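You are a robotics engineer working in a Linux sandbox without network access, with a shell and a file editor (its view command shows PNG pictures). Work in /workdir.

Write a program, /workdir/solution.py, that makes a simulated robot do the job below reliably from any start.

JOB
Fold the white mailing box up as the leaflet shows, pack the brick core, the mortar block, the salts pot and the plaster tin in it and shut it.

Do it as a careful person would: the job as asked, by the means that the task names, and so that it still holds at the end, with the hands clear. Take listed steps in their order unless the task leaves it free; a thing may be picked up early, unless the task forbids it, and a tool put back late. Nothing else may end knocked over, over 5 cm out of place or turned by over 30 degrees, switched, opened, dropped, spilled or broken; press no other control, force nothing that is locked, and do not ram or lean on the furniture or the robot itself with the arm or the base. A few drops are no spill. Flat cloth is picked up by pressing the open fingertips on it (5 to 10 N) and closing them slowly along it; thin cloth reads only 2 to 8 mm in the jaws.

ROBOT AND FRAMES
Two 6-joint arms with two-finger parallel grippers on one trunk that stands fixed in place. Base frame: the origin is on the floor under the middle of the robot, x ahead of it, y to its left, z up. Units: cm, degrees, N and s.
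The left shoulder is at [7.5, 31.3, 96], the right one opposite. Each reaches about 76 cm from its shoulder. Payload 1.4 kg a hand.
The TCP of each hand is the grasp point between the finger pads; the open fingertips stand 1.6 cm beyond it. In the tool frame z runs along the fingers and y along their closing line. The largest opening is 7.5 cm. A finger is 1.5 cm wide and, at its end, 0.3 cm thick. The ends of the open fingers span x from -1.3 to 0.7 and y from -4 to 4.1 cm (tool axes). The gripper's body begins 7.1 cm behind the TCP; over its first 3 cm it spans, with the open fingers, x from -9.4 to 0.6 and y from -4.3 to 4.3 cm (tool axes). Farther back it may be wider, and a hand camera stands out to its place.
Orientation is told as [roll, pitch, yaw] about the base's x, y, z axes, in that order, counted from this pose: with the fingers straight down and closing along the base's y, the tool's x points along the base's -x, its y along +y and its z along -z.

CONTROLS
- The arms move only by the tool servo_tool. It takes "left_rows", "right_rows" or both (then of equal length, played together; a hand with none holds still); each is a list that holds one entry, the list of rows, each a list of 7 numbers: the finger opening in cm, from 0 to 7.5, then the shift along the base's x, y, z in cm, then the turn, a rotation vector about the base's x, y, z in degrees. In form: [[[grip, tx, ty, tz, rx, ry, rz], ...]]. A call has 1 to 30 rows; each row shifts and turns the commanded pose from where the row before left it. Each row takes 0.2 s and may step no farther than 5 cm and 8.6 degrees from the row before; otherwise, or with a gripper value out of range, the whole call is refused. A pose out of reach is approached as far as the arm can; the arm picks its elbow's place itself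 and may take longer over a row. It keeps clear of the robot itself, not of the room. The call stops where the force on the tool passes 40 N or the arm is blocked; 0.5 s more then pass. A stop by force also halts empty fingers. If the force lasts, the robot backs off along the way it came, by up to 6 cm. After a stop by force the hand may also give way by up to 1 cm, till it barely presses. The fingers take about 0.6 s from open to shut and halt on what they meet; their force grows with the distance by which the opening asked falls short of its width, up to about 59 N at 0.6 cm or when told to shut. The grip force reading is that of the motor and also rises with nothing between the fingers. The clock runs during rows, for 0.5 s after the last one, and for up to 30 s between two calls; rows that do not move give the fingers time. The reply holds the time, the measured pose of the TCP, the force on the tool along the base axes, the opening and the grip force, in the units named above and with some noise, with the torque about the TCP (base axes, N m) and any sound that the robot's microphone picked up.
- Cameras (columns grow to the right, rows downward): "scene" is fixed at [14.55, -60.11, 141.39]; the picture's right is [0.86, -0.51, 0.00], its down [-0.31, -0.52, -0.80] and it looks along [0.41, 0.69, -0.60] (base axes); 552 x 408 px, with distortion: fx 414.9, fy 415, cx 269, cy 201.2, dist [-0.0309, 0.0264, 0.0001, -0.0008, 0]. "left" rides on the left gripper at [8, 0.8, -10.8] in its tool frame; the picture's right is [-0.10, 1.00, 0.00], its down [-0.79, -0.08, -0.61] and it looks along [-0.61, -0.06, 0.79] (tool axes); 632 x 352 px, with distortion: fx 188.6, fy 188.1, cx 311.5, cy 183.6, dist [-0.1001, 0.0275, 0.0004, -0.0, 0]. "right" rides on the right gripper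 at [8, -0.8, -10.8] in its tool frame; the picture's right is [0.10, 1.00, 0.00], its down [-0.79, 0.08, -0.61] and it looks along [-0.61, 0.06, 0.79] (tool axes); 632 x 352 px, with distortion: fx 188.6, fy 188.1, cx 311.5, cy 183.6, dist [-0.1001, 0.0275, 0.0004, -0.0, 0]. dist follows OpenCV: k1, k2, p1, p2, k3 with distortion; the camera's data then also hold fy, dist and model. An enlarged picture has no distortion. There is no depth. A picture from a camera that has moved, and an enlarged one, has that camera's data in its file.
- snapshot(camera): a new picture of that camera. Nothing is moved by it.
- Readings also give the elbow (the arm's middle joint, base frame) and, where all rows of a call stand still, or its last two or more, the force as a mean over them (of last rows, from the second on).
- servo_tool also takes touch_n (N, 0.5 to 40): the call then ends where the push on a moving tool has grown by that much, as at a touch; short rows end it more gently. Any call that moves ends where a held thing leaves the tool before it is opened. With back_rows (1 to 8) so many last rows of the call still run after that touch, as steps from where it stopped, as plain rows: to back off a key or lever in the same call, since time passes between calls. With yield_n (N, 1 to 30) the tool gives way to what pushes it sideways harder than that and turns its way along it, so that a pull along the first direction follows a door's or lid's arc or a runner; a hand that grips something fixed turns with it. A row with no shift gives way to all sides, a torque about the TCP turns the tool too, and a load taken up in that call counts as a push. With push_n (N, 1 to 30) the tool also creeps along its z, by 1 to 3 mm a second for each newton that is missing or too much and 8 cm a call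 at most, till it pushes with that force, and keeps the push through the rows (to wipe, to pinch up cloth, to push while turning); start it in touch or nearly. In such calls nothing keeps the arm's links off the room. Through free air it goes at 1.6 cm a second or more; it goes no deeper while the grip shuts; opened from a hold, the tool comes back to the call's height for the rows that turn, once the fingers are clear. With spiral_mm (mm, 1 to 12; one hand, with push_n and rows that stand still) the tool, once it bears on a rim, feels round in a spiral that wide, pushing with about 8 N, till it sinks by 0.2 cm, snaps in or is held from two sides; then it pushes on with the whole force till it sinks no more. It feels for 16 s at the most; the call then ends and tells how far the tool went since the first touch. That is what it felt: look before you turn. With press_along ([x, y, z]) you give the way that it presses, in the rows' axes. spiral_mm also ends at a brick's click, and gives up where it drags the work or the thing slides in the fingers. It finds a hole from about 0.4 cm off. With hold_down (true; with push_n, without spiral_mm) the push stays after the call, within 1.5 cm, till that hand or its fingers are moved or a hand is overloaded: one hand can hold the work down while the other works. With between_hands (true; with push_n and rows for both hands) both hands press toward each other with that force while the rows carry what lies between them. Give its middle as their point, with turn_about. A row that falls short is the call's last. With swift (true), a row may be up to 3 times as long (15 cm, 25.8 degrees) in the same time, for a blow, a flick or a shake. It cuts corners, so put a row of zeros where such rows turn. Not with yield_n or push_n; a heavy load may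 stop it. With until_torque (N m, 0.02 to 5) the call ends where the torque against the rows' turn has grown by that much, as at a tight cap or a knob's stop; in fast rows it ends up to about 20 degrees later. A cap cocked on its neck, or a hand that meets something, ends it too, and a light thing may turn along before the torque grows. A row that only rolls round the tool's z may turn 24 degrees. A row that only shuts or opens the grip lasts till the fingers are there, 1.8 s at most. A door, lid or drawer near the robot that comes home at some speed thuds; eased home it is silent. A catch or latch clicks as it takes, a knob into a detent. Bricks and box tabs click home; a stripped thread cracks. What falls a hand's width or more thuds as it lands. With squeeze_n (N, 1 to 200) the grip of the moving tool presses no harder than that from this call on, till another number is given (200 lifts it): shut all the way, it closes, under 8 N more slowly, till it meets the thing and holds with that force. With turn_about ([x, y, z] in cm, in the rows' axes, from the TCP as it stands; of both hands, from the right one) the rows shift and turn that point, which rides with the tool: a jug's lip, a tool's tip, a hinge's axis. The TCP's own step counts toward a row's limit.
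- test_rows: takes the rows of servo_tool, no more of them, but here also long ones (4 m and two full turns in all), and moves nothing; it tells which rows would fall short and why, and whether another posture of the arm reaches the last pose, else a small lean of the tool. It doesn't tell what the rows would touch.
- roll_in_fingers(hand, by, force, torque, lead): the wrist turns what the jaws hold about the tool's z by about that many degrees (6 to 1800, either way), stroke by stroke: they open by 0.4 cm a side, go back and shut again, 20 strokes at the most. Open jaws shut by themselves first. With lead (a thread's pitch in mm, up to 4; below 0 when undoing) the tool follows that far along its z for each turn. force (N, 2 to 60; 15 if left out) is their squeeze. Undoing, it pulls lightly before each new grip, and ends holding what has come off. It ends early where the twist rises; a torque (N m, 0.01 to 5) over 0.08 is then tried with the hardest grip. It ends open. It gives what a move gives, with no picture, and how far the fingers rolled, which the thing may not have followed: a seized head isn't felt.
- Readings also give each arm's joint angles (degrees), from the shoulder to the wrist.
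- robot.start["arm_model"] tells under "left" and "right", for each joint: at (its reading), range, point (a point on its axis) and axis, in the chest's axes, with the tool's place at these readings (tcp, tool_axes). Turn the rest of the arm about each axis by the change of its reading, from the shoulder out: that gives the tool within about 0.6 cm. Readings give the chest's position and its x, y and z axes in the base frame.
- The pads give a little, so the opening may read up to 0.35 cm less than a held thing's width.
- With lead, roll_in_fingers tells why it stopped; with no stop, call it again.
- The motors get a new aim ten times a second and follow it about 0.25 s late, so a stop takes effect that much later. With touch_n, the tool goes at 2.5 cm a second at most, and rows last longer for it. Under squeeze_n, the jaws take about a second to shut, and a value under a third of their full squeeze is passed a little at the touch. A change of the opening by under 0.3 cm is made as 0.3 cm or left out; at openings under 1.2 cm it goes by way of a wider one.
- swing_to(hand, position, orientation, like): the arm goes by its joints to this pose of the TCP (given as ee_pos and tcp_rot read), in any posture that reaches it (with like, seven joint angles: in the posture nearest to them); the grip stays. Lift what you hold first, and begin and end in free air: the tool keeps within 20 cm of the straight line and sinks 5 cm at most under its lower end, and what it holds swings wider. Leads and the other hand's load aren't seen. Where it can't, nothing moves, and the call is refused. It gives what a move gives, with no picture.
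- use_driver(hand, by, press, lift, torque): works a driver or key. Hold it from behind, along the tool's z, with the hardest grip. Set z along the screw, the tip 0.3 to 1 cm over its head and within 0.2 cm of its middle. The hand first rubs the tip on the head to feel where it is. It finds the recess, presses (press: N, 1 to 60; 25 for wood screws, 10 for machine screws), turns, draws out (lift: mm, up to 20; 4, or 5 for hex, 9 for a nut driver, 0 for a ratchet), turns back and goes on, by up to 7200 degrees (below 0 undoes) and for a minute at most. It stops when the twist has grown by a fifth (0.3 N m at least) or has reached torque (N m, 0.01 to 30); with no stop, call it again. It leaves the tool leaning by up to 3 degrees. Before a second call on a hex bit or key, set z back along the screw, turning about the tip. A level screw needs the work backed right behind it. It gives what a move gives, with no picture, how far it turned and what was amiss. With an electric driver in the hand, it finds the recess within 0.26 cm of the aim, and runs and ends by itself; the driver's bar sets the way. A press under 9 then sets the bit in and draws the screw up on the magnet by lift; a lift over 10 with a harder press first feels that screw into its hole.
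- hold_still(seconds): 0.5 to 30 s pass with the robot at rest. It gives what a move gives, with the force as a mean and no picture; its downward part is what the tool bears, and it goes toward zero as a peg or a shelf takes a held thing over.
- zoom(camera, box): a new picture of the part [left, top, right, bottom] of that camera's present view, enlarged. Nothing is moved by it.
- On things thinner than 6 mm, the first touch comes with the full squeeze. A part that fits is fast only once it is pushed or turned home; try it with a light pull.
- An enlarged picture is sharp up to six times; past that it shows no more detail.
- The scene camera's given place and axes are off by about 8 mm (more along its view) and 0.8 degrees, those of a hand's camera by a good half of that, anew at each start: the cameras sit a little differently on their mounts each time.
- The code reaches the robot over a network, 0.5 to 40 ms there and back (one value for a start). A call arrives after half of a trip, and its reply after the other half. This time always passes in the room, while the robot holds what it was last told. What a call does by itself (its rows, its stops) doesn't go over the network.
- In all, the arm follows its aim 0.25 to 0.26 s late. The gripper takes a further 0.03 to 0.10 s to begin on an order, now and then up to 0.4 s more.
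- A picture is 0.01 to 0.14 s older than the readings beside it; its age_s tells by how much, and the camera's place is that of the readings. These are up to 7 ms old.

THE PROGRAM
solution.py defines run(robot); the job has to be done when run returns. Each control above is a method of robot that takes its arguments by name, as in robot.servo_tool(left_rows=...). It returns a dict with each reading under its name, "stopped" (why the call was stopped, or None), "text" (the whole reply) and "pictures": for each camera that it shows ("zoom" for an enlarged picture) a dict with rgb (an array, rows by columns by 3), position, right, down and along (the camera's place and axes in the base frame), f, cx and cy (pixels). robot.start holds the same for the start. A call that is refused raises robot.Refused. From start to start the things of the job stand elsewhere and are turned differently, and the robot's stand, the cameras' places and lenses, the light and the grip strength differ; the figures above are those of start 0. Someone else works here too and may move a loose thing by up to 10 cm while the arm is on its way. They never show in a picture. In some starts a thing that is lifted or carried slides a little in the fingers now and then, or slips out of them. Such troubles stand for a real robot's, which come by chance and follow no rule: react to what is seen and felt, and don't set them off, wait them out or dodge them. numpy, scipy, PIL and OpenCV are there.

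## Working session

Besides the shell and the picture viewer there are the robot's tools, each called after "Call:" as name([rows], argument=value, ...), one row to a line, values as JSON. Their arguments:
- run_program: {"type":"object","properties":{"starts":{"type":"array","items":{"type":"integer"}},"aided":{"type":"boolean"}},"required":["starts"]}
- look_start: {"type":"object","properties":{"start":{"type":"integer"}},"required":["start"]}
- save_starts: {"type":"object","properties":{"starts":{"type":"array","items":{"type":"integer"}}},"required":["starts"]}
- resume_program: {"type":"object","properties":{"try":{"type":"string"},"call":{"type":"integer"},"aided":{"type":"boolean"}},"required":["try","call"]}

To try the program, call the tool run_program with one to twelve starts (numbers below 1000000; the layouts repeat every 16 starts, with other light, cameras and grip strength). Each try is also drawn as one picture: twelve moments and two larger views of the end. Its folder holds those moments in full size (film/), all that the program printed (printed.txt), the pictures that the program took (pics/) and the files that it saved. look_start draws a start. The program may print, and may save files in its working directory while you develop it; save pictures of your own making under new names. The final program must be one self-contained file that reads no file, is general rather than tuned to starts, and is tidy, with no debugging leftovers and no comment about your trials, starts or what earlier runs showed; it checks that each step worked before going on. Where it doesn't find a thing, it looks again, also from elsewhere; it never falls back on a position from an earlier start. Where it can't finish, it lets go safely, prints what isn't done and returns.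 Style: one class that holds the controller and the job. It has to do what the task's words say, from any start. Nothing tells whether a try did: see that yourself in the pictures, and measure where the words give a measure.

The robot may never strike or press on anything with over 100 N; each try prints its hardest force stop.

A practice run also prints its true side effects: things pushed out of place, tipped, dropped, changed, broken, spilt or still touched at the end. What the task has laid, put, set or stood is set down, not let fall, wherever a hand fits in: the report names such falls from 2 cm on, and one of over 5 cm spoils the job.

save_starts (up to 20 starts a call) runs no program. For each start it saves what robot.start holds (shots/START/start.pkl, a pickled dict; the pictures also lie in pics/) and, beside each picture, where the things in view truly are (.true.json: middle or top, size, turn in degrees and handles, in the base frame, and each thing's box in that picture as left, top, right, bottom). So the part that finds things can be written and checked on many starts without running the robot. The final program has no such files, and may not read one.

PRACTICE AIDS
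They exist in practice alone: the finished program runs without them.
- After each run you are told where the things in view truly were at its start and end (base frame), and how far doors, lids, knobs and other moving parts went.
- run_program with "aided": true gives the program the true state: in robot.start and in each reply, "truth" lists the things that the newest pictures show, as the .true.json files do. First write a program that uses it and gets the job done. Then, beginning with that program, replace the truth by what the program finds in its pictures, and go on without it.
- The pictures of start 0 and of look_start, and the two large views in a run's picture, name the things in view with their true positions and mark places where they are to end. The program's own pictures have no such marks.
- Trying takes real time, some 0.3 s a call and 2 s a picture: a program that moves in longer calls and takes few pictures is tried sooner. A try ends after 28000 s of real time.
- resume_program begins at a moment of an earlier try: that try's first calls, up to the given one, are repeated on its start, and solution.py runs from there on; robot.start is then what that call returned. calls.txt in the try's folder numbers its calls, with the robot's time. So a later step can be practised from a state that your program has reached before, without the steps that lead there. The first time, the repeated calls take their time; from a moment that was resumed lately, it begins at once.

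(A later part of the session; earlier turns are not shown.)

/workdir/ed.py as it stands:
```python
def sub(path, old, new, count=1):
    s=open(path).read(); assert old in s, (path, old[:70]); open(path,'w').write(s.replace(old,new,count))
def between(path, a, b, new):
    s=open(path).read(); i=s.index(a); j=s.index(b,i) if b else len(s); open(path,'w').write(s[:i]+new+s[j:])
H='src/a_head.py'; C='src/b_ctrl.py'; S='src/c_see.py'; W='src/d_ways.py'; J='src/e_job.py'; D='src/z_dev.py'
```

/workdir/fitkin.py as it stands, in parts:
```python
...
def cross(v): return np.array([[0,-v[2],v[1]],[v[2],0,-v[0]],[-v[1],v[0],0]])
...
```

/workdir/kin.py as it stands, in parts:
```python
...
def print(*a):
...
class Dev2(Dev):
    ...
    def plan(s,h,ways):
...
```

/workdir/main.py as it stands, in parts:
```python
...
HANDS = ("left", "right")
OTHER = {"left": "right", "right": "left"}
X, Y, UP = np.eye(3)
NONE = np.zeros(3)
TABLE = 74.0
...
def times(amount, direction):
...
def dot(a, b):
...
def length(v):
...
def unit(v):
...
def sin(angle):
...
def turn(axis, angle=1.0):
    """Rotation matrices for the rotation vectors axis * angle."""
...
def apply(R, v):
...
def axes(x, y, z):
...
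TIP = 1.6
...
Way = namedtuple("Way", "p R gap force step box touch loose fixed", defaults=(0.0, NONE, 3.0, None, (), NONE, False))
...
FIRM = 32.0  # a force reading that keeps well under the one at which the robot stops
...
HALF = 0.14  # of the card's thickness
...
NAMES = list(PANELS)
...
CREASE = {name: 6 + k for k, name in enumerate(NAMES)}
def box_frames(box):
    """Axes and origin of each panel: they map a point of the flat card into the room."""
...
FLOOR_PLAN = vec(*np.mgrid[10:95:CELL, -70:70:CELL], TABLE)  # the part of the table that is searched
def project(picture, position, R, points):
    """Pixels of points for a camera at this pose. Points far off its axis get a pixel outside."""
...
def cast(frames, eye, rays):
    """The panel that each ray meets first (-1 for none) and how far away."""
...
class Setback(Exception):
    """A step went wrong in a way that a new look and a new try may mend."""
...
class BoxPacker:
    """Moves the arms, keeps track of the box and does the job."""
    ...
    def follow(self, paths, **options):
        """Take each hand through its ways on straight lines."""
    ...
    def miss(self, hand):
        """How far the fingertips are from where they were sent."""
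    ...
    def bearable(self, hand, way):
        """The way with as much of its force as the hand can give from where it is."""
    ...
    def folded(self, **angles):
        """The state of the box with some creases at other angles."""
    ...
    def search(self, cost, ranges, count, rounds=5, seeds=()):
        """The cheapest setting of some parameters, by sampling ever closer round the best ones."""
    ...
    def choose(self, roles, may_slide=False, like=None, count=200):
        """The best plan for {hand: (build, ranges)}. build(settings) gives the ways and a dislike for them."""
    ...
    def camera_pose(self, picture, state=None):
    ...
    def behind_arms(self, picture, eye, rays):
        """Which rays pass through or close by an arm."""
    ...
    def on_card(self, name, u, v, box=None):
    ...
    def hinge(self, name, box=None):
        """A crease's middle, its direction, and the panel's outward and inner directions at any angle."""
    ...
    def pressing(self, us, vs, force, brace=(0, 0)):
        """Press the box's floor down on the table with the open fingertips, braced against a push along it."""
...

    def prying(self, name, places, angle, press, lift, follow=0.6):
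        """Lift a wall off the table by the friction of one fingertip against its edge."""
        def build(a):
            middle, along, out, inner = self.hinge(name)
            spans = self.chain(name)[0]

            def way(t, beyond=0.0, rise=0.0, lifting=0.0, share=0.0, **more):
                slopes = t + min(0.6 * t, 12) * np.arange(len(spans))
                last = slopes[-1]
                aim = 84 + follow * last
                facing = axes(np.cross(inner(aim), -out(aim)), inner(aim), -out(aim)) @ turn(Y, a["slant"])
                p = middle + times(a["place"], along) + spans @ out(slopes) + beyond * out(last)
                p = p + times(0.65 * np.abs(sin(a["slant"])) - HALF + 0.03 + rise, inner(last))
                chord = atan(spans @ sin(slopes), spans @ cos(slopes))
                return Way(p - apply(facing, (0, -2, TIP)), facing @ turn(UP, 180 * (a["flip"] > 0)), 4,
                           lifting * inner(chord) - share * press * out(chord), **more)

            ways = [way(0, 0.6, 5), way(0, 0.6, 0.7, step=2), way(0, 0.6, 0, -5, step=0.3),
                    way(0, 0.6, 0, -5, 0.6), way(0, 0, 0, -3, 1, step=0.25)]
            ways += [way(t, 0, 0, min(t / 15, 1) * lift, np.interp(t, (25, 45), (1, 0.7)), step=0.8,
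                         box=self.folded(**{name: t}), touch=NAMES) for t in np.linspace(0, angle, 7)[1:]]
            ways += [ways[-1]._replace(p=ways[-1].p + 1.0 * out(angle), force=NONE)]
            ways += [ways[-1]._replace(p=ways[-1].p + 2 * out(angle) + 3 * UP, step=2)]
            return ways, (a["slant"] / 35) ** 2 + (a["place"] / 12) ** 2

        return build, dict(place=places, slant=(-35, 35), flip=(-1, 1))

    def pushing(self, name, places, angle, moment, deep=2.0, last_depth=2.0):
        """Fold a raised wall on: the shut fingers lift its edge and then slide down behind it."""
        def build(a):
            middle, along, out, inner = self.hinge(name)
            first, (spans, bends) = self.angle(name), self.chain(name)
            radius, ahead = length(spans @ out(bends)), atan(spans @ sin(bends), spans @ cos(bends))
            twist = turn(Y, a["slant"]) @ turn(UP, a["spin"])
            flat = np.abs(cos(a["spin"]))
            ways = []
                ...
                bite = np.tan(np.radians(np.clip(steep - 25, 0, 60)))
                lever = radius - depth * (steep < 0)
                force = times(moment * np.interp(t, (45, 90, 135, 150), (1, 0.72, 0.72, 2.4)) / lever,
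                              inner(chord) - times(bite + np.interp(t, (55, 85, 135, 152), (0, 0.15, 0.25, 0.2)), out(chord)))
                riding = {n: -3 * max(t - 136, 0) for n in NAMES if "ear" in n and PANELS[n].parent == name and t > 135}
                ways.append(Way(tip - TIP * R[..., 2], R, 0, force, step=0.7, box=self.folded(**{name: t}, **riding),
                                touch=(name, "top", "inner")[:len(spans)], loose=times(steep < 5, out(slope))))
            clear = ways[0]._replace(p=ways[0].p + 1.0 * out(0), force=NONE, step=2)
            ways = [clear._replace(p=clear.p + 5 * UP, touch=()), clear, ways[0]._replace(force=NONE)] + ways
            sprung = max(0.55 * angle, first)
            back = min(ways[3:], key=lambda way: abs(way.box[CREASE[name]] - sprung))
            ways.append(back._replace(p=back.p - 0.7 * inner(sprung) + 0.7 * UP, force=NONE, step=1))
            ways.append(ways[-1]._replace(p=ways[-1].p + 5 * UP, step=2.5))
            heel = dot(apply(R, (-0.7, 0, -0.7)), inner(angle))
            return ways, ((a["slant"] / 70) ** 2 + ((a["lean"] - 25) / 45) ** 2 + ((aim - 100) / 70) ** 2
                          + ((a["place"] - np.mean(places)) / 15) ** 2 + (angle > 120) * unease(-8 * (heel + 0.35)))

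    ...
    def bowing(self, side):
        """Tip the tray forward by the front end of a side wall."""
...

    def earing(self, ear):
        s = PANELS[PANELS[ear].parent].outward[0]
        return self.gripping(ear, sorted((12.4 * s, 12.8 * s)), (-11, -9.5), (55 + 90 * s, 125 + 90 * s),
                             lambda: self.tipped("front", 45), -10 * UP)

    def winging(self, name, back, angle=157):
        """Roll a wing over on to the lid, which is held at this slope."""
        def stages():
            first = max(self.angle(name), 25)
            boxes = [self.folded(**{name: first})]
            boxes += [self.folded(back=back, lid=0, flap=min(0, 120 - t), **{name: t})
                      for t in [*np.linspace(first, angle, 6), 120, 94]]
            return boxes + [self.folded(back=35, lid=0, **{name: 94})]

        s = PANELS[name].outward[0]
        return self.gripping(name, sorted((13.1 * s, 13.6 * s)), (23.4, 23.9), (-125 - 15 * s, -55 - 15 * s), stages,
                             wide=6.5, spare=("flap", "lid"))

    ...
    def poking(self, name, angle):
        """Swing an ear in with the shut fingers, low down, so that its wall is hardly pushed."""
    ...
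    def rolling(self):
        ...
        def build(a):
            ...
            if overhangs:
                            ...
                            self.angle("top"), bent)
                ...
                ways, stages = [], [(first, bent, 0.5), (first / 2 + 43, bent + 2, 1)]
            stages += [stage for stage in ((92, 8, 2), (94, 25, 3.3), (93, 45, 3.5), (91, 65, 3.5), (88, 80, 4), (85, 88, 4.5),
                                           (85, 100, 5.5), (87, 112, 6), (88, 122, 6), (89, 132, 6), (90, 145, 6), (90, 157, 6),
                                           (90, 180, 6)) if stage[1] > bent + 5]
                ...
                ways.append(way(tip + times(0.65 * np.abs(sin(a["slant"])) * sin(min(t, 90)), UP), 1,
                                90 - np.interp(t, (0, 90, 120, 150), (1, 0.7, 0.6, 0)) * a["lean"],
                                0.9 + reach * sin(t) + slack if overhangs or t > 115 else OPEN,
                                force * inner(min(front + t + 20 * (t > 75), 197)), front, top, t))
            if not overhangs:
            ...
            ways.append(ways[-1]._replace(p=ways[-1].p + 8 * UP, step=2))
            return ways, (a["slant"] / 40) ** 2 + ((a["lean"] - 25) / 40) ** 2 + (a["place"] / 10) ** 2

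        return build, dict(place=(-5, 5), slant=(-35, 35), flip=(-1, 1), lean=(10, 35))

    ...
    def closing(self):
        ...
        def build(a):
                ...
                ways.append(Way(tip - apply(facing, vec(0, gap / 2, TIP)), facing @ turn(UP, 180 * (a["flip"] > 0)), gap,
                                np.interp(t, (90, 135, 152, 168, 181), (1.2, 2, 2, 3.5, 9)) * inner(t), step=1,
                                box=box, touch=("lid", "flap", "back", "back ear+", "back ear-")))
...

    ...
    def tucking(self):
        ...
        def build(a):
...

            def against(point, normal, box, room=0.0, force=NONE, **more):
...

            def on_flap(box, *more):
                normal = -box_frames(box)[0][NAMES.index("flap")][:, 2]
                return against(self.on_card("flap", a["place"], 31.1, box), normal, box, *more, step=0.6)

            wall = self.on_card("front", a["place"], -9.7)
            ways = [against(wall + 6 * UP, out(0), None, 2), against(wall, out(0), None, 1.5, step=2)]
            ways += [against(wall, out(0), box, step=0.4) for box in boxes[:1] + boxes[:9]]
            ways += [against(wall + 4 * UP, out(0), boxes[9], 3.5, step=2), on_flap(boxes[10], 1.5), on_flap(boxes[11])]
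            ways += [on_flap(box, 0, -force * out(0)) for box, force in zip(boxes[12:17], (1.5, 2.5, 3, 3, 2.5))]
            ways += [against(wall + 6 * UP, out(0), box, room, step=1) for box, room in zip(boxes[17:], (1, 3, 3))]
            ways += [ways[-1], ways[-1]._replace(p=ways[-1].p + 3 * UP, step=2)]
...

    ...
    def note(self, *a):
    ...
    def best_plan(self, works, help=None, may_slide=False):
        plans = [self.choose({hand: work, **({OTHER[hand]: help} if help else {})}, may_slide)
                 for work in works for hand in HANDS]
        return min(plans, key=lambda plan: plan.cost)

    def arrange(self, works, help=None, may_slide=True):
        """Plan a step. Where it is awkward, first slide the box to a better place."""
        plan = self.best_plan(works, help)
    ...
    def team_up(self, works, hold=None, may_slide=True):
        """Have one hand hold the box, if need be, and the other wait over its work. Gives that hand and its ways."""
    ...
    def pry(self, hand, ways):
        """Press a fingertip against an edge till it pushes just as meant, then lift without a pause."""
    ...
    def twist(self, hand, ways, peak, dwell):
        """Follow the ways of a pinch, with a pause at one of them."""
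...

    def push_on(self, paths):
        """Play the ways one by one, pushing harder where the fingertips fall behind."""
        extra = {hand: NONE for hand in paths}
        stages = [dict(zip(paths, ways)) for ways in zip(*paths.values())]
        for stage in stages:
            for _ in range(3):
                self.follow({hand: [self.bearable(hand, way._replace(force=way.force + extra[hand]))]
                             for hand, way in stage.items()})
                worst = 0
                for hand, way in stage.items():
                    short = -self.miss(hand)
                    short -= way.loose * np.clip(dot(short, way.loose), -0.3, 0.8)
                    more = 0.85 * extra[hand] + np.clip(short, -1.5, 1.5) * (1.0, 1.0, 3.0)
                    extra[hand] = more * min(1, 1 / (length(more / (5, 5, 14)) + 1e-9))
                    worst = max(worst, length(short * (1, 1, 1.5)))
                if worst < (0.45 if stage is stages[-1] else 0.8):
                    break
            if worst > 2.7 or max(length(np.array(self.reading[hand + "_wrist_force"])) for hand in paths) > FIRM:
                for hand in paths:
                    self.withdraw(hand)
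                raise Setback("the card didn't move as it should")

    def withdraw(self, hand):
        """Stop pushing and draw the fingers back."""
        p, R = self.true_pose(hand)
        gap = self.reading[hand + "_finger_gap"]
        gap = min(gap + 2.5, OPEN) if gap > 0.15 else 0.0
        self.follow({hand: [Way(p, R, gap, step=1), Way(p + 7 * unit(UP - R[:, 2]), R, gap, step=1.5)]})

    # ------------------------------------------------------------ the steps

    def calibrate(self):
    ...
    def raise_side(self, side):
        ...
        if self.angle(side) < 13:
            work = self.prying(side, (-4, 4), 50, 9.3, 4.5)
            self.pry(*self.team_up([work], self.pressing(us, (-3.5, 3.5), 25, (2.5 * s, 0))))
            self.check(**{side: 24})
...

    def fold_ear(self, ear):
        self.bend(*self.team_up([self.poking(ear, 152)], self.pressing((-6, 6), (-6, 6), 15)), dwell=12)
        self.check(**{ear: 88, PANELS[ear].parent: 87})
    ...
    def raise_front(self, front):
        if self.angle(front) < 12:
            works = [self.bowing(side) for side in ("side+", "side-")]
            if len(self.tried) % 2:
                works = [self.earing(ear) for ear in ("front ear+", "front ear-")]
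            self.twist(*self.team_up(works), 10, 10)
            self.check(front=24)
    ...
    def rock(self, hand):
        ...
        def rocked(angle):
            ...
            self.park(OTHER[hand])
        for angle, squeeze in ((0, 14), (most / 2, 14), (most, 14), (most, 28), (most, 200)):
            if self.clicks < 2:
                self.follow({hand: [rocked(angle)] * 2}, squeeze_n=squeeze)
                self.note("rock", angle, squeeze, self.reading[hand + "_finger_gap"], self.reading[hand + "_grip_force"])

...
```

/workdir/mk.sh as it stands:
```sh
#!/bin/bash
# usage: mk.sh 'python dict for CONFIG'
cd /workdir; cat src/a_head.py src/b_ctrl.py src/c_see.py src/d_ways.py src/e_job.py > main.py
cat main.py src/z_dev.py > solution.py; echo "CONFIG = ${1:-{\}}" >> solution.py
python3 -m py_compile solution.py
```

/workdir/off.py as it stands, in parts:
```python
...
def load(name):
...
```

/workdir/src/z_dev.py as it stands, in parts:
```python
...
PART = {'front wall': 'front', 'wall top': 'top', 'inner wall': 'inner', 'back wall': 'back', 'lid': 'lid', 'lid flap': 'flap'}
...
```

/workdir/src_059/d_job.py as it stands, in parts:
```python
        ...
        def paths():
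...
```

```bash
cd /workdir && cat > /tmp/e.py <<'E'
import re,glob
for f in sorted(glob.glob('runs/06[56]_*/log.txt')):
    st={}; cur=None; out=[]
    for l in open(f):
        if '|' in l:
            for k,v in re.findall(r'([a-z]+[+-]?)=(-?\d+)',l.split('|')[-1]): st[k]=int(v)
        m=re.search(r'try fold_ear (\w)\w+ ear(.)',l)
        if m: cur=m[1]+'e'+m[2]; mx=0; last=''
        if cur and l.startswith('   . ') and st.get(cur,0)>=mx and ' z' in l:
            mx=st.get(cur,0); m=re.search(r' z(\S+) (\S+) (\S+) (\S+) F (\S+) (\S+) (\S+)',l); sg=1 if cur[2]=='+' else -1; sv=1 if cur[0]=='b' else -1
            last=f"s{st['s'+cur[2]]} m{sg*float(m[2]):.1f},{-sv*float(m[3]):.1f} F{sg*float(m[5]):.0f}"
        if cur and ' check ' in l:
            out.append(f"{cur} {mx}>{st.get(cur,0)} {last}"); cur=None
    print(f[5:16],' | '.join(out))
E
python3 /tmp/e.py
```

```text
065_start34 fe+ 0>-9  | be+ 154>92 s68 m0.3,-0.2 F-0 | fe- 0>-31  | be- 0>-32 
065_start35 fe+ 154>92 s78 m0.2,0.2 F-0 | be+ 0>-12  | fe- 109>40 s88 m-2.0,2.2 F-1 | fe- 150>90 s81 m-0.0,0.2 F1 | be- 166>99 s73 m0.3,0.1 F0
065_start37 fe+ 0>-37  | be+ 0>-34  | fe- 0>-33  | be- 0>-33 
065_start40 fe+ 0>-43  | be+ 155>93 s85 m0.2,-0.0 F0 | fe- 0>-13  | be- 0>-13 
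065_start42 fe+ 150>91 s80 m0.0,0.0 F1 | be+ 150>90 s69 m0.2,0.7 F1 | fe- 0>-1  | be- 152>91 s78 m0.0,-0.1 F0
065_start43 fe+ 153>92 s78 m0.1,-0.1 F0 | be+ 0>-11  | fe- 0>-17  | be- 0>-17 
065_start47 fe+ 0>-19  | be+ 149>90 s82 m-0.1,-0.2 F0 | fe- 0>-24  | be- 0>-24 
065_start48 fe+ 0>-39  | fe+ 152>91 s86 m0.1,0.0 F-0 | be+ 156>93 s81 m0.2,-0.2 F0 | fe- 153>92 s84 m0.2,-0.1 F1 | be- 154>84 s89 m-0.0,2.4 F1
066_start49 fe+ 0>-9  | be+ 156>94 s75 m0.1,0.1 F-0 | fe- 149>89 s77 m0.1,0.1 F0 | be- 0>-1 
066_start51 fe+ 152>91 s79 m-0.0,0.0 F0 | be+ 0>-13  | fe- 168>101 s80 m0.1,0.3 F1 | be- 162>97 s72 m0.1,0.2 F0
066_start52 fe+ 149>89 s78 m0.0,-0.1 F0 | be+ 0>-1  | fe- 0>-10  | be- 0>-10 
066_start54 
066_start55 fe+ 148>89 s81 m0.0,-0.1 F0 | be+ 0>-27  | fe- 0>-9  | be- 0>-9 
066_start56 fe+ 0>-43  | be+ 155>93 s83 m0.2,-0.0 F-0 | fe- 0>-25  | be- 0>-25 
066_start57 fe+ 0>-41  | be+ 150>90 s76 m-0.0,-0.3 F0 | fe- 0>-27  | be- 0>-27 
066_start58 fe+ 155>93 s79 m0.1,0.1 F1 | be+ 0>-1  | fe- 0>-20  | be- 167>95 s65 m0.5,-0.2 F1
066_start62 fe+ 0>-42  | be+ 0>-41  | fe- 0>-14  | be- 153>90 s81 m-0.0,0.3 F1
066_start63 fe+ 0>-11  | be+ 154>93 s77 m0.2,-0.1 F0 | fe- 0>-23  | be- 124>72 s91 m-1.6,-1.5 F2 | be- 154>92 s83 m0.2,-0.0 F1
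```

```bash
cd /workdir
python3 - <<'E'
from ed import *
sub(W,"ways = [clear._replace(p=clear.p + 5 * UP, touch=()), clear, ways[0]._replace(force=NONE)] + ways\n            sprung",
      "ways = [clear._replace(p=clear.p - 5 * clear.R[..., 2], touch=()), clear, ways[0]._replace(force=NONE)] + ways\n            sprung")
between(W,"    def earing(","    def winging(","")
sub(J,"""            works = [self.bowing(side) for side in ("side+", "side-")]
            if len(self.tried) % 2:
                works = [self.earing(ear) for ear in ("front ear+", "front ear-")]
            self.twist(*self.team_up(works), 10, 10)""","""            self.twist(*self.team_up([self.bowing(side) for side in ("side+", "side-")]), 10, 10)""")
# prying: sides only
between(W,"    def prying(","    def pushing(",'''    def prying(self, side):
        """Lift a wall off the table by the friction of one fingertip against its edge."""
        def build(a):
            middle, along, out, inner = self.hinge(side)

            def way(t, beyond=0.0, rise=0.0, lifting=0.0, share=0.0, **more):
                aim = 84 + 0.6 * t
                facing = axes(np.cross(inner(aim), -out(aim)), inner(aim), -out(aim)) @ turn(Y, a["slant"])
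                p = middle + times(a["place"], along) + (5.47 + beyond) * out(t)
                p = p + times(0.65 * np.abs(sin(a["slant"])) - HALF + 0.03 + rise, inner(t))
                return Way(p - apply(facing, (0, -2, TIP)), facing @ turn(UP, 180 * (a["flip"] > 0)), 4,
                           lifting * inner(t) - 9.3 * share * out(t), **more)

            ways = [way(0, 0.6, 5), way(0, 0.6, 0.7, step=2), way(0, 0.6, 0, -5, step=0.3),
                    way(0, 0.6, 0, -5, 0.6), way(0, 0, 0, -3, 1, step=0.25)]
            ways += [way(t, 0, 0, 4.5 * min(t / 15, 1), np.interp(t, (25, 45), (1, 0.7)), step=0.8,
                         box=self.folded(**{side: t}), touch=NAMES) for t in np.linspace(0, 50, 7)[1:]]
            ways += [ways[-1]._replace(p=ways[-1].p + 1.0 * out(50), force=NONE)]
            ways += [ways[-1]._replace(p=ways[-1].p + 2 * out(50) + 3 * UP, step=2)]
            return ways, (a["slant"] / 35) ** 2 + (a["place"] / 12) ** 2

        return build, dict(place=(-4.5, 4.5), slant=(-35, 35), flip=(-1, 1))

''')
sub(J,"""            work = self.prying(side, (-4, 4), 50, 9.3, 4.5)
            self.pry(*self.team_up([work], self.pressing(""","""            self.pry(*self.team_up([self.prying(side)], self.pressing(""")
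# roll
sub(W,"""(91, 65, 3.5), (88, 80, 4), (85, 88, 4.5),
                                           (85, 100, 5.5), (87, 112, 6),""","""(91, 65, 3.5), (89, 80, 4), (88, 88, 4.5),
                                           (88, 100, 5.5), (88, 112, 6),""")
sub(W,"""90 - np.interp(t, (0, 90, 120, 150), (1, 0.7, 0.6, 0)) * a["lean"],""",
      """90 - np.interp(t, (0, 80), (1, 0)) * (a["lean"] - 24) - np.interp(t, (80, 122, 132, 157), (24, 22, 19, 0)),""")
sub(W,"front + t + 20 * (t > 75)","front + t + 13 * (t > 75)")
sub(W,"""(a["slant"] / 40) ** 2 + ((a["lean"] - 25) / 40) ** 2 + (a["place"] / 10) ** 2

        return build, dict(place=(-5, 5), slant=(-35, 35),""","""(a["slant"] / 28) ** 2 + ((a["lean"] - 25) / 40) ** 2 + (a["place"] / 10) ** 2

        return build, dict(place=(-5, 5), slant=(-30, 30),""")
sub(J,"self.poking(ear, 152)","self.poking(ear, 150)")
between(J,"    def push_on(","    def withdraw(",'''    def push_on(self, paths):
        """Play the ways one by one, pushing harder where the fingertips fall behind."""
        extra = {hand: NONE for hand in paths}
        stages = [dict(zip(paths, ways)) for ways in zip(*paths.values())]
        while stages:
            stage = stages.pop(0)
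            for _ in range(3):
                self.follow({hand: [self.bearable(hand, way._replace(force=way.force + extra[hand]))]
                             for hand, way in stage.items()})
                worst = 0
                for hand, way in stage.items():
                    short = -self.miss(hand)
                    if dot(short, unit(way.force)) < -0.9 and len(paths) == 1:
                        # The card has given way with a jerk: go on from where that has brought the fingers.
                        tip = way.p + TIP * way.R[:, 2] - short
                        apart = [length(later[hand].p + TIP * later[hand].R[:, 2] - tip) for later in stages]
                        stages = stages[np.argmin(apart):] if stages else []
                        extra[hand] = NONE
                        continue
                    short -= way.loose * np.clip(dot(short, way.loose), -0.3, 0.8)
                    more = 0.85 * extra[hand] + np.clip(short, -1.5, 1.5) * (1.0, 1.0, 3.0)
                    extra[hand] = more * min(1, 1 / (length(more / (5, 5, 16)) + 1e-9))
                    worst = max(worst, length(short * (1, 1, 1.5)))
                if worst < (0.8 if stages else 0.45):
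                    break
            if worst > 2.7 or max(length(np.array(self.reading[hand + "_wrist_force"])) for hand in paths) > FIRM:
                for hand in paths:
                    self.withdraw(hand)
                raise Setback("the card didn't move as it should")

''')
sub(J,"for angle, squeeze in ((0, 14), (most / 2, 14), (most, 14), (most, 28), (most, 200)):\n            if self.clicks < 2:\n                self.follow({hand: [rocked(angle)] * 2}, squeeze_n=squeeze)\n                self.note(\"rock\", angle, squeeze,",
      "for angle in (0, most / 2, most):\n            if self.clicks < 2 and self.reading[hand + \"_finger_gap\"] < 1.25:\n                self.follow({hand: [rocked(angle)] * 2}, squeeze_n=14)\n                self.note(\"rock\", angle,")
# tuck
sub(W,"""                                np.interp(t, (90, 135, 152, 168, 181), (1.2, 2, 2, 3.5, 9)) * inner(t), step=1,""",
"""                                np.interp(t, (90, 135, 152, 168, 181), (1.2, 2, 2.5, 4.5, 9)) * inner(t)
                                - np.interp(i, (11, 14, 17, 19), (0, 2, 2, 0)) * out(0), step=1,""")
between(W,"            def on_flap(box, *more):","            wall = self.on_card","""            def on_flap(box, *more):
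                trailing = box.copy()
                trailing[CREASE["lid"]] -= np.clip(box[CREASE["back"]] + box[CREASE["lid"]] - 150, 0, 4)
                root, low = (self.on_card("flap", 0, v, trailing) for v in (27.46, 30.5))
                share = np.clip((root[2] - TABLE - 6.9) / (root[2] - low[2]), 0.2, 1)
                normal = -box_frames(trailing)[0][NAMES.index("flap")][:, 2]
                return against(root + share * (low - root) + times(a["place"], along), normal, box, *more, step=0.6)

""")
sub(W,"""zip(boxes[12:17], (1.5, 2.5, 3, 3, 2.5))]
            ways += [against(wall + 6 * UP, out(0), box, room, step=1) for box, room in zip(boxes[17:], (1, 3, 3))]""",
"""zip(boxes[12:18], (1.5, 3, 3.5, 3.5, 3.5, 2))]
            ways += [against(wall + 6 * UP, out(0), box, room, step=1) for box, room in zip(boxes[18:], (1.5, 3))]""")
sub(W,"""                return against(root + share * (low - root) + times(a["place"], along), normal""","""                return against(root + share * (low - root) + self.on_card("base", a["place"], 0) - self.on_card("base", 0, 0), normal""")
# escalate the search
sub(J,"""        plans = [self.choose({hand: work, **({OTHER[hand]: help} if help else {})}, may_slide)
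                 for work in works for hand in HANDS]
        return min(plans, key=lambda plan: plan.cost)""","""        plans = [self.choose({hand: work, **({OTHER[hand]: help} if help else {})}, may_slide)
                 for work in works for hand in HANDS]
        plans.sort(key=lambda plan: plan.cost)
        if plans[0].cost > 6 and not may_slide:
            plans = [self.choose(plan.roles, like=plan, count=800) for plan in plans[:2] if plan.cost < 60] or plans
        return min(plans, key=lambda plan: plan.cost)""")
E
./mk.sh "{}" && cat > looks.py <<'E'
"""vision dataset access"""
import pickle,cv2,numpy as np,sys,os
def events(run,kinds=None):
    with open(f'/workdir/runs/{run}/looks.pkl','rb') as f:
        try:
            while 1:
                e=pickle.load(f)
                if kinds is None or e['kind'] in kinds: yield e
        except EOFError: pass
def dec(p): return dict(p,rgb=cv2.imdecode(p['rgb'],1))
def grid(ims,cols,h=None):
    H=h or max(i.shape[0] for i in ims); ims=[cv2.resize(i,(int(i.shape[1]*H/i.shape[0]),H),interpolation=cv2.INTER_AREA) for i in ims]
    rows=[np.hstack(ims[i:i+cols]) for i in range(0,len(ims),cols)]; W=max(r.shape[1] for r in rows)
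    return np.vstack([np.pad(r,((0,0),(0,W-r.shape[1]),(0,0))) for r in rows])
def show(ims,cols,h=None,name='/tmp/v.png'): cv2.imwrite(name,grid(ims,cols,h)[...,::-1])
E
ls runs | grep -E '^06' | tr '\n' ' '; python3 - <<'E'
from looks import *
ims=[]
for r in ['066_start49','066_start51','066_start52','066_start54','066_start55','066_start56','066_start57','066_start58','066_start62']:
    e=next(events(r,['find_card'])); ims.append(dec(e['pictures'][-1])['rgb'])
show(ims,3)
E
```

```text
060_start0 060_start13 060_start18 060_start19 060_start21 060_start25 060_start26 060_start30 060_start31 060_start8 061_start0 061_start25 061_start8 062_start13 063_start17 063_start20 063_start22 063_start23 063_start27 063_start28 063_start32 063_start37 063_start40 063_start42 064_start0 064_start18 064_start21 064_start22 064_start23 064_start27 064_start42 065_start34 065_start35 065_start37 065_start40 065_start42 065_start43 065_start47 065_start48 066_start49 066_start51 066_start52 066_start54 066_start55 066_start56 066_start57 066_start58 066_start62 066_start63 
```

View /tmp/v.png

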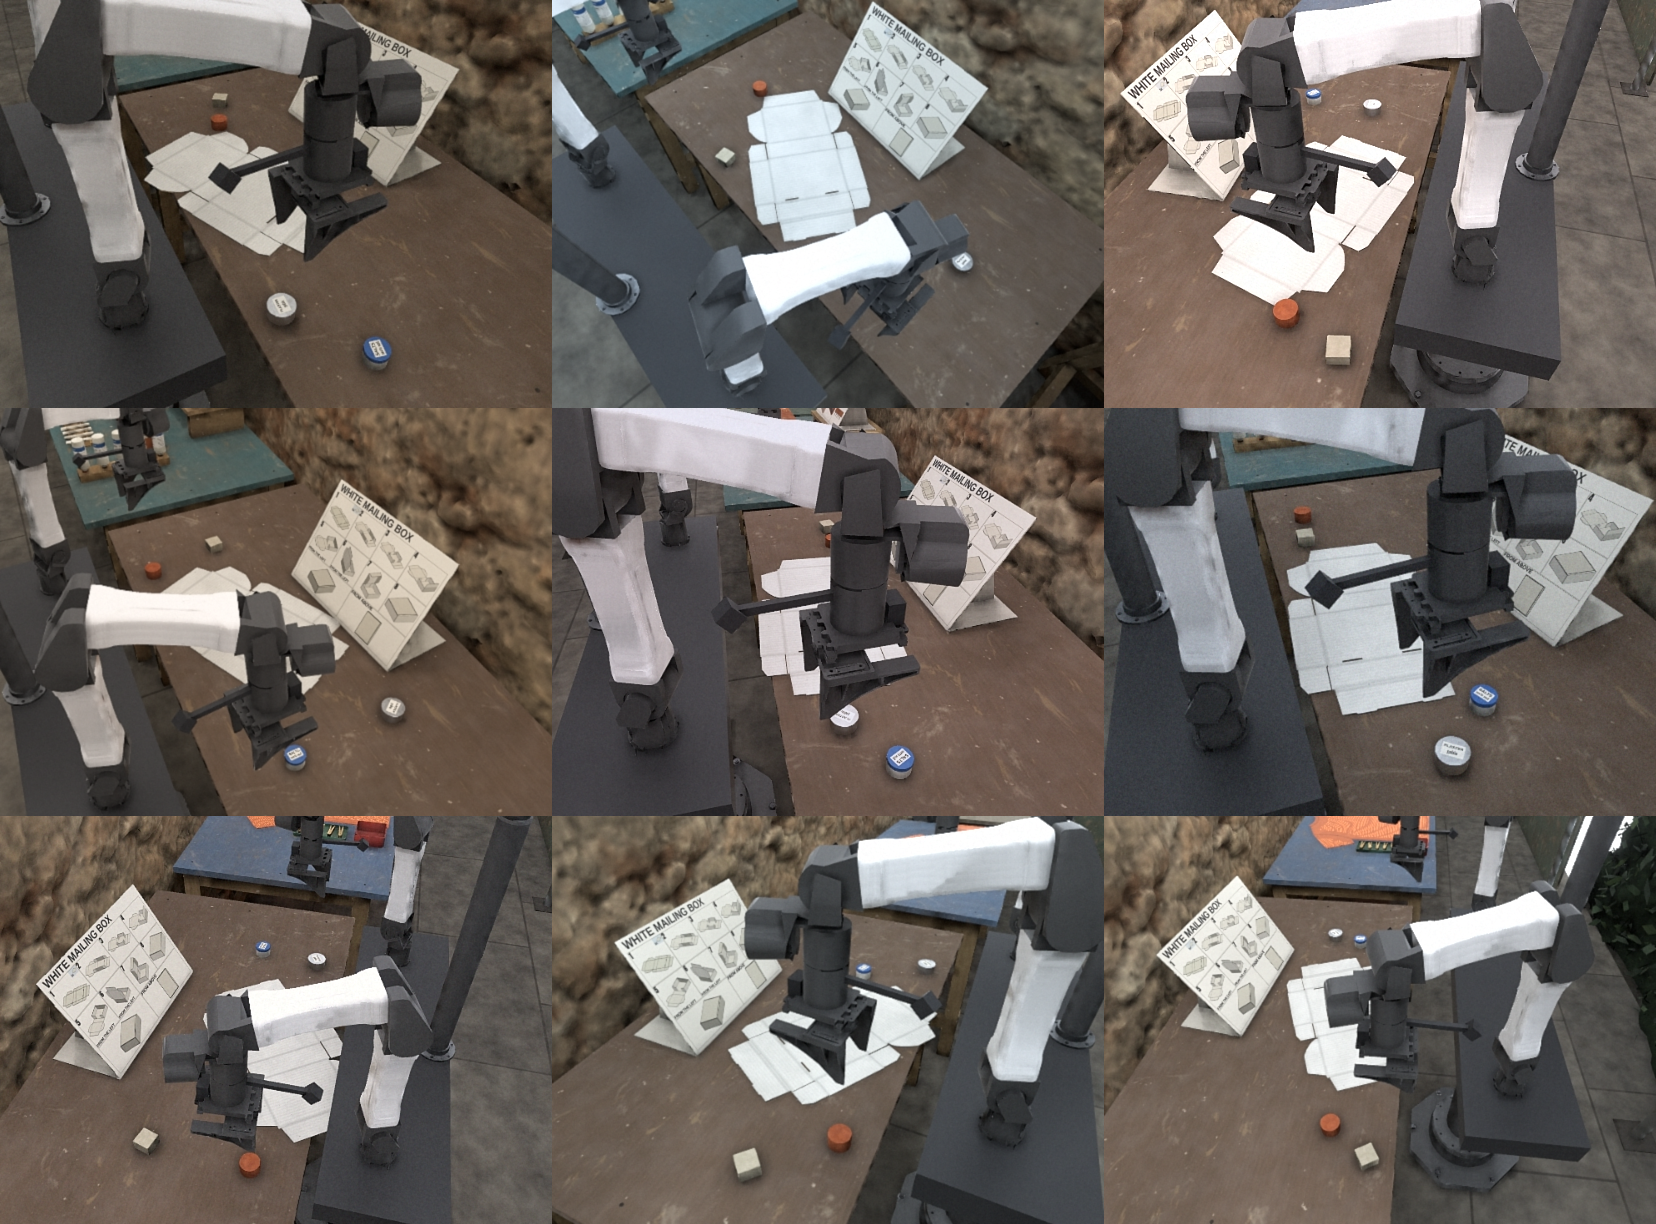

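```bash
cd /workdir && python3 - <<'E'
from looks import *
ims=[]
E=list(events('066_start56',['check']))
print([(e['call'],list(e['expected'])[:1]) for e in E])
for i in [1,3,5,9,12,14,16,-1]:
    ims+=[dec(p)['rgb'] for p in E[i]['pictures']]
print([i.shape for i in ims[::3]])
show(ims,6,230)
E
```

```text
[(59, ['side+']), (102, ['side+']), (120, []), (145, ['side-']), (180, ['side-']), (200, []), (230, ['front ear+']), (258, ['back ear+']), (277, []), (304, ['front ear-']), (323, []), (352, ['back ear-']), (370, ['side-']), (394, ['front']), (432, ['front']), (464, ['front']), (509, ['front']), (522, ['front']), (546, ['back']), (569, ['back']), (589, []), (616, ['wing+']), (635, []), (660, ['wing-']), (687, ['flap']), (709, []), (729, []), (752, []), (771, []), (820, ['lid'])]
[(411, 552, 3), (411, 552, 3), (411, 552, 3), (411, 552, 3), (411, 552, 3), (411, 552, 3), (411, 552, 3), (411, 552, 3)]
```

View /tmp/v.png

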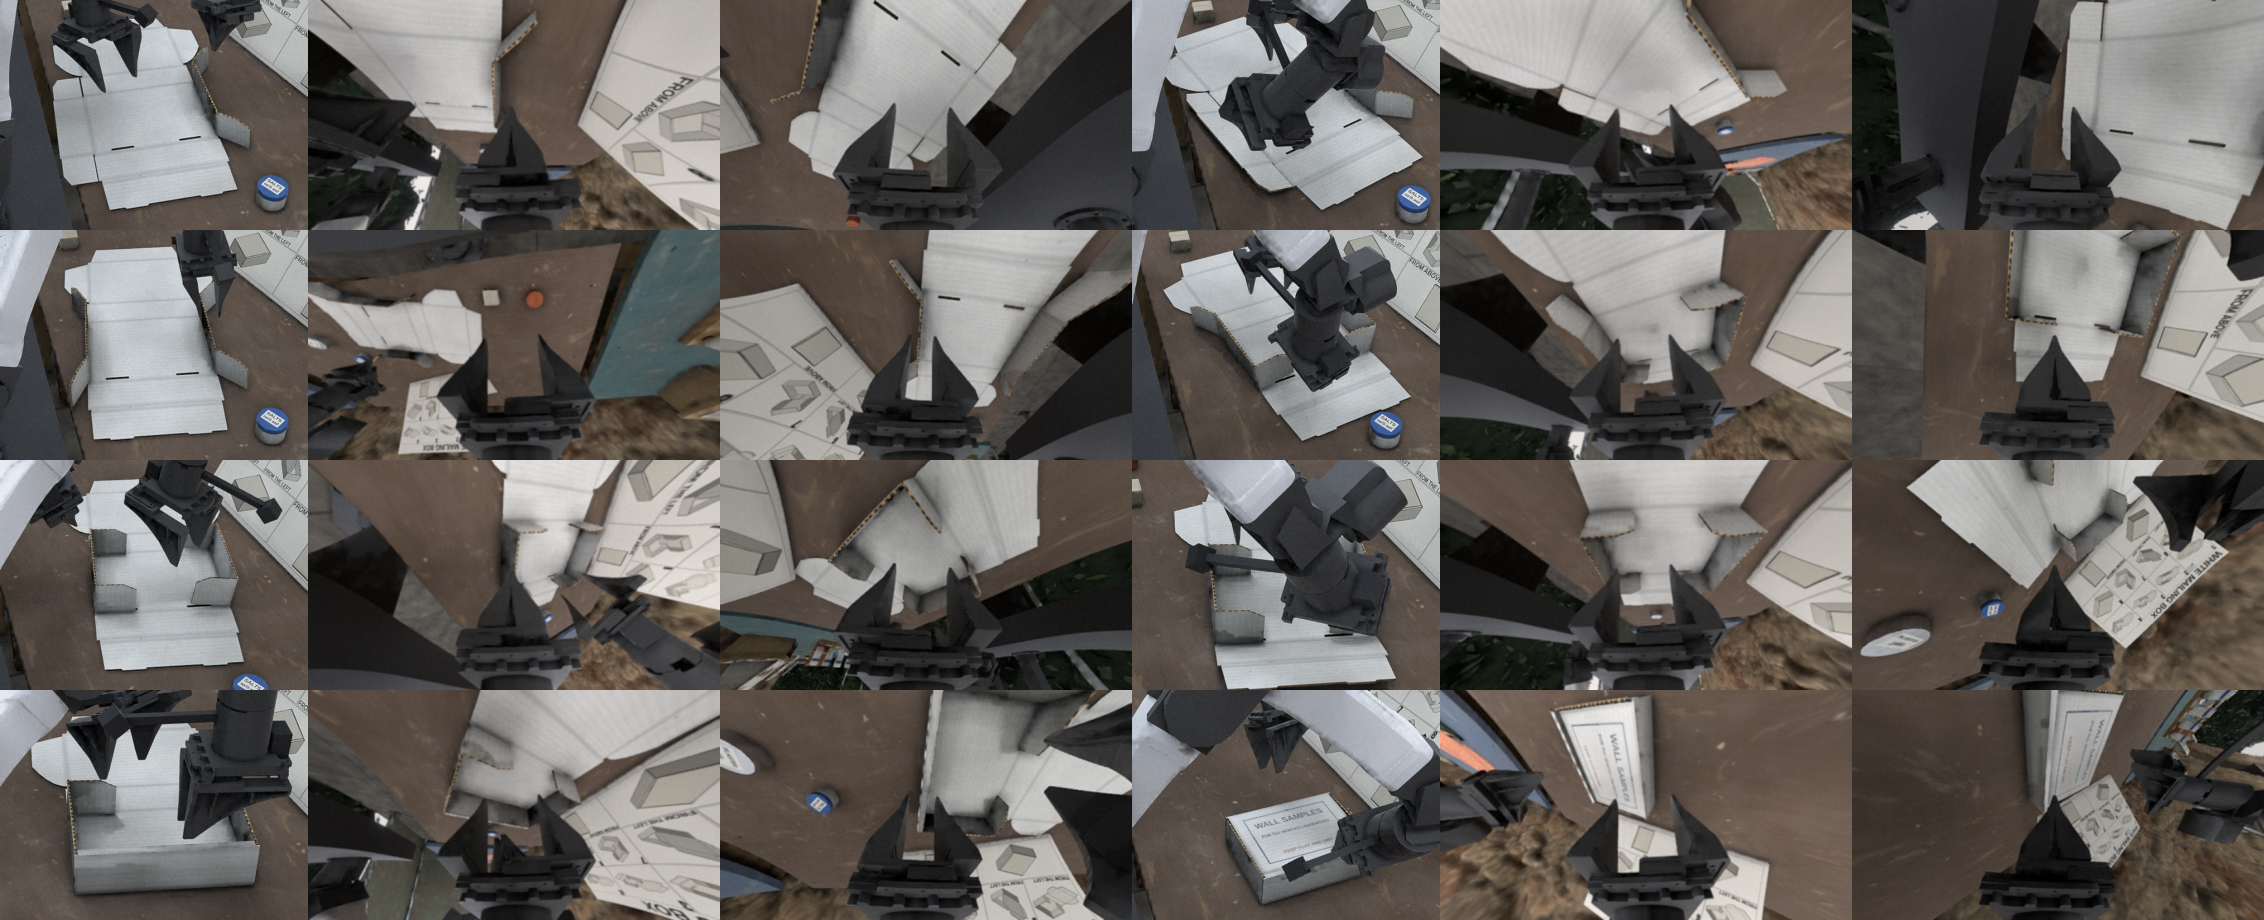

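```bash
cd /workdir && grep '== end' runs/066_*/log.txt | cut -c1-60; cat > vd.py <<'E'
"""vision dev helpers"""
import os; os.environ['OMP_NUM_THREADS']=os.environ['OPENBLAS_NUM_THREADS']='1'
from off import S
from looks import *
cv2.setNumThreads(1)
def job_for(e,before=False):
    j=S.BoxPacker.__new__(S.BoxPacker); j.camera_mount=e['mount']; j.state,j.spread=(x.copy() for x in (e['before'] if before else (e['state'],e['spread'])))
    j.places,j.packed,j.headings={},dict(e['packed']),{}; j.held={h:None for h in S.HANDS}; j.random=np.random.default_rng(0); j.clicks=0
    j.to_leaflet=np.full(S.FLOOR_PLAN.shape[:2],50.); return j
def true_angles(e): return {S.PART[k]:t['now'] for k,t in e['truth'].items() if k in S.PART}
def rays_of(j,p,step=2):
    h,w=p['rgb'].shape[:2]; px=np.stack(np.mgrid[:h:step,:w:step][::-1],-1).astype(float)
    K=np.array([[p['f'],0,p['cx']],[0,p.get('fy',p['f']),p['cy']],[0,0,1]])
    xy=cv2.undistortPoints(px.reshape(-1,1,2),K,np.array(p.get('dist',np.zeros(5)),float)).reshape(px.shape)
    eye,view=j.camera_pose(p); return eye,S.unit(np.dstack([xy,np.ones(px.shape[:2])]))@view.T
def draw(j,p,box=None,col=(255,0,0),im=None):
    im=p['rgb'].copy() if im is None else im; eye,view=j.camera_pose(p); F=S.box_frames(j.box if box is None else box)
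    P=S.apply(F[0][S.EDGE_OWNER],S.EDGE_POINTS)+F[1][S.EDGE_OWNER]; vis=S.cast(F,eye,S.unit(P-eye))[1]>S.length(P-eye)-0.5
    for x,y in S.project(p,eye,view,P[vis]):
        if abs(x)<2000 and abs(y)<2000: cv2.circle(im,(int(x*8),int(y*8)),8,col,-1,cv2.LINE_AA,3)
    return im
E
cat > /tmp/s.py <<'E'
from vd import *
ims=[]
for r in ['066_start49','066_start51','066_start55','066_start57','066_start58','066_start63']:
    rows=[]
    for i,e in enumerate(events(r,['check'])):
        if i%3: continue
        j=job_for(e); F=S.box_frames(j.box)
        for p in map(dec,e['pictures']):
            eye,rays=rays_of(j,p,4); met,far=S.cast(F,eye,rays); hid=j.behind_arms(p,eye,rays)
            L=np.log(cv2.GaussianBlur(p['rgb'].astype(np.float32),(0,0),1)[::4,::4]+3)
            on=eye+S.times((74-eye[2])/rays[...,2],rays); near=(S.length(on-j.box[:3])<25)&(on[...,0]>j.box[0]-12)&(on[...,0]<j.box[0]+15)&(rays[...,2]<0)
            er=lambda m:cv2.erode(m.astype(np.uint8),np.ones((3,3)))>0
            nz=F[0][:,2,2]*np.sign(S.dot(F[0][:,:,2],eye-F[1])); 
            def st(m):
                m=er(m&~hid); return [np.nan]*5 if m.sum()<30 else [np.median(L[m].mean(1)),np.median(L[m][:,0]-L[m][:,2]),np.median(L[m][:,0]-L[m][:,1]),np.std(L[m].mean(1)),np.std(L[m][:,0]-L[m][:,2])]
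            rows.append([['scene','left','right'].index(p['camera'])]+st((met>=0)&(nz[met]>.8))+st((met>=0)&(abs(nz[met])<.3))+st((met<0)&near))
    A=np.array(rows)
    for c in range(3):
        B=A[A[:,0]==c,1:]; print(r[-2:],c,'flat',np.nanmedian(B,0)[:5],'+-',np.nanstd(B,0)[:2],'steep',np.nanmedian(B,0)[5:10],'table',np.nanmedian(B,0)[10:13],'+-',np.nanstd(B,0)[10:12])
E
python3 /tmp/s.py 2>&1 | grep -v Warn
```

```text
runs/066_start49/log.txt:== end call 785 t=1340 cpu=241 back
runs/066_start51/log.txt:== end call 850 t=1268 cpu=216 back
runs/066_start52/log.txt:== end call 872 t=1432 cpu=262 back
runs/066_start54/log.txt:== end call 65 t=53 cpu=32 at=51.1,
runs/066_start55/log.txt:== end call 804 t=1360 cpu=244 back
runs/066_start56/log.txt:== end call 822 t=1396 cpu=263 back
runs/066_start57/log.txt:== end call 833 t=1378 cpu=272 back
runs/066_start58/log.txt:== end call 927 t=1518 cpu=290 back
runs/066_start62/log.txt:== end call 905 t=1387 cpu=268 back
runs/066_start63/log.txt:== end call 824 t=1348 cpu=231 back
49 0 flat [5.13 0.09 0.03 0.1  0.01] +- [0.14 0.01] steep [4.61 0.12 0.04 0.23 0.03] table [4.26 0.37 0.19] +- [0.06 0.  ]
49 1 flat [5.44 0.08 0.02 0.12 0.02] +- [0.2  0.01] steep [4.84 0.11 0.03 0.28 0.03] table [4.55 0.36 0.18] +- [0.23 0.04]
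49 2 flat [5.25 0.13 0.05 0.12 0.01] +- [0.07 0.01] steep [4.62 0.16 0.05 0.23 0.02] table [4.42 0.42 0.21] +- [0.14 0.01]
51 0 flat [ 5.4  -0.1  -0.06  0.14  0.  ] +- [0.13 0.  ] steep [ 4.55 -0.1  -0.07  0.24  0.04] table [4.52 0.15 0.08] +- [0.05 0.01]
51 1 flat [ 5.32 -0.06 -0.05  0.15  0.01] +- [0.08 0.  ] steep [ 4.9  -0.06 -0.05  0.33  0.04] table [4.44 0.19 0.09] +- [0.17 0.01]
51 2 flat [ 5.35 -0.01 -0.02  0.15  0.01] +- [0.11 0.01] steep [ 4.68  0.   -0.02  0.33  0.02] table [4.59 0.24 0.12] +- [0.16 0.02]
55 0 flat [5.3  0.04 0.04 0.11 0.01] +- [0.07 0.01] steep [4.85 0.08 0.06 0.19 0.02] table [4.45 0.33 0.2 ] +- [0.04 0.01]
55 1 flat [5.48 0.08 0.02 0.08 0.03] +- [0.17 0.03] steep [5.02 0.12 0.04 0.26 0.04] table [4.63 0.38 0.19] +- [0.18 0.02]
55 2 flat [5.38 0.11 0.05 0.14 0.02] +- [0.08 0.03] steep [4.74 0.15 0.06 0.3  0.02] table [4.6  0.4  0.21] +- [0.12 0.01]
57 0 flat [5.29 0.03 0.01 0.08 0.  ] +- [0.08 0.  ] steep [4.84 0.04 0.02 0.14 0.01] table [4.38 0.3  0.17] +- [0.07 0.01]
57 1 flat [5.36 0.01 0.   0.12 0.  ] +- [0.05 0.  ] steep [4.82 0.03 0.01 0.24 0.02] table [4.46 0.28 0.15] +- [0.18 0.01]
57 2 flat [ 5.3  -0.02 -0.01  0.13  0.01] +- [0.08 0.  ] steep [ 4.7   0.01 -0.    0.25  0.04] table [4.43 0.25 0.14] +- [0.09 0.01]
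58 0 flat [ 5.4  -0.02 -0.02  0.09  0.01] +- [0.08 0.  ] steep [ 4.69 -0.02 -0.03  0.16  0.03] table [4.55 0.24 0.13] +- [0.04 0.  ]
58 1 flat [ 5.47 -0.04 -0.03  0.1   0.01] +- [0.05 0.02] steep [ 4.86 -0.03 -0.04  0.24  0.03] table [4.73 0.23 0.12] +- [0.12 0.01]
58 2 flat [ 5.32 -0.03 -0.03  0.09  0.  ] +- [0.15 0.  ] steep [ 4.77 -0.01 -0.02  0.18  0.03] table [4.44 0.23 0.12] +- [0.16 0.01]
63 0 flat [4.98 0.13 0.05 0.11 0.01] +- [0.24 0.01] steep [4.43 0.16 0.06 0.17 0.04] table [4.07 0.42 0.21] +- [0.05 0.01]
63 1 flat [5.24 0.08 0.03 0.12 0.01] +- [0.12 0.04] steep [4.54 0.1  0.04 0.3  0.03] table [4.32 0.37 0.19] +- [0.19 0.02]
63 2 flat [5.32 0.1  0.03 0.11 0.01] +- [0.22 0.02] steep [4.73 0.13 0.04 0.21 0.04] table [4.49 0.37 0.18] +- [0.08 0.01]
```

```bash
cd /workdir && cat > /tmp/s.py <<'E'
from vd import *
ims=[]
E=list(events('066_start63',['check']))
print([(i,e['call'],list(e['expected'])[:1]) for i,e in enumerate(E)])
for i,c in [(12,0),(12,1),(16,2),(23,0)]:
    e=E[i]; j=job_for(e); p=dec(e['pictures'][c])
    L=np.log(cv2.GaussianBlur(p['rgb'].astype(np.float32),(0,0),.8)+3); b=(L[...,0]-L[...,2]-[.13,.08,.1][c])/.27
    ims+=[p['rgb'],np.uint8(np.clip(b*100+50,0,255))[...,None].repeat(3,2),draw(j,p)]
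show(ims,3,370)
E
python3 /tmp/s.py
```

```text
[(0, 58, ['side-']), (1, 98, ['side-']), (2, 119, ['side+']), (3, 161, ['side+']), (4, 180, []), (5, 206, ['front ear+']), (6, 237, ['back ear+']), (7, 256, []), (8, 288, ['front ear-']), (9, 323, []), (10, 353, ['back ear-']), (11, 373, ['side+']), (12, 392, ['side-']), (13, 417, ['front']), (14, 449, ['front']), (15, 481, ['front']), (16, 519, ['front']), (17, 538, []), (18, 559, ['back']), (19, 586, ['wing+']), (20, 604, []), (21, 630, ['wing-']), (22, 657, ['flap']), (23, 679, []), (24, 703, []), (25, 724, []), (26, 743, []), (27, 801, ['lid']), (28, 824, [])]
```

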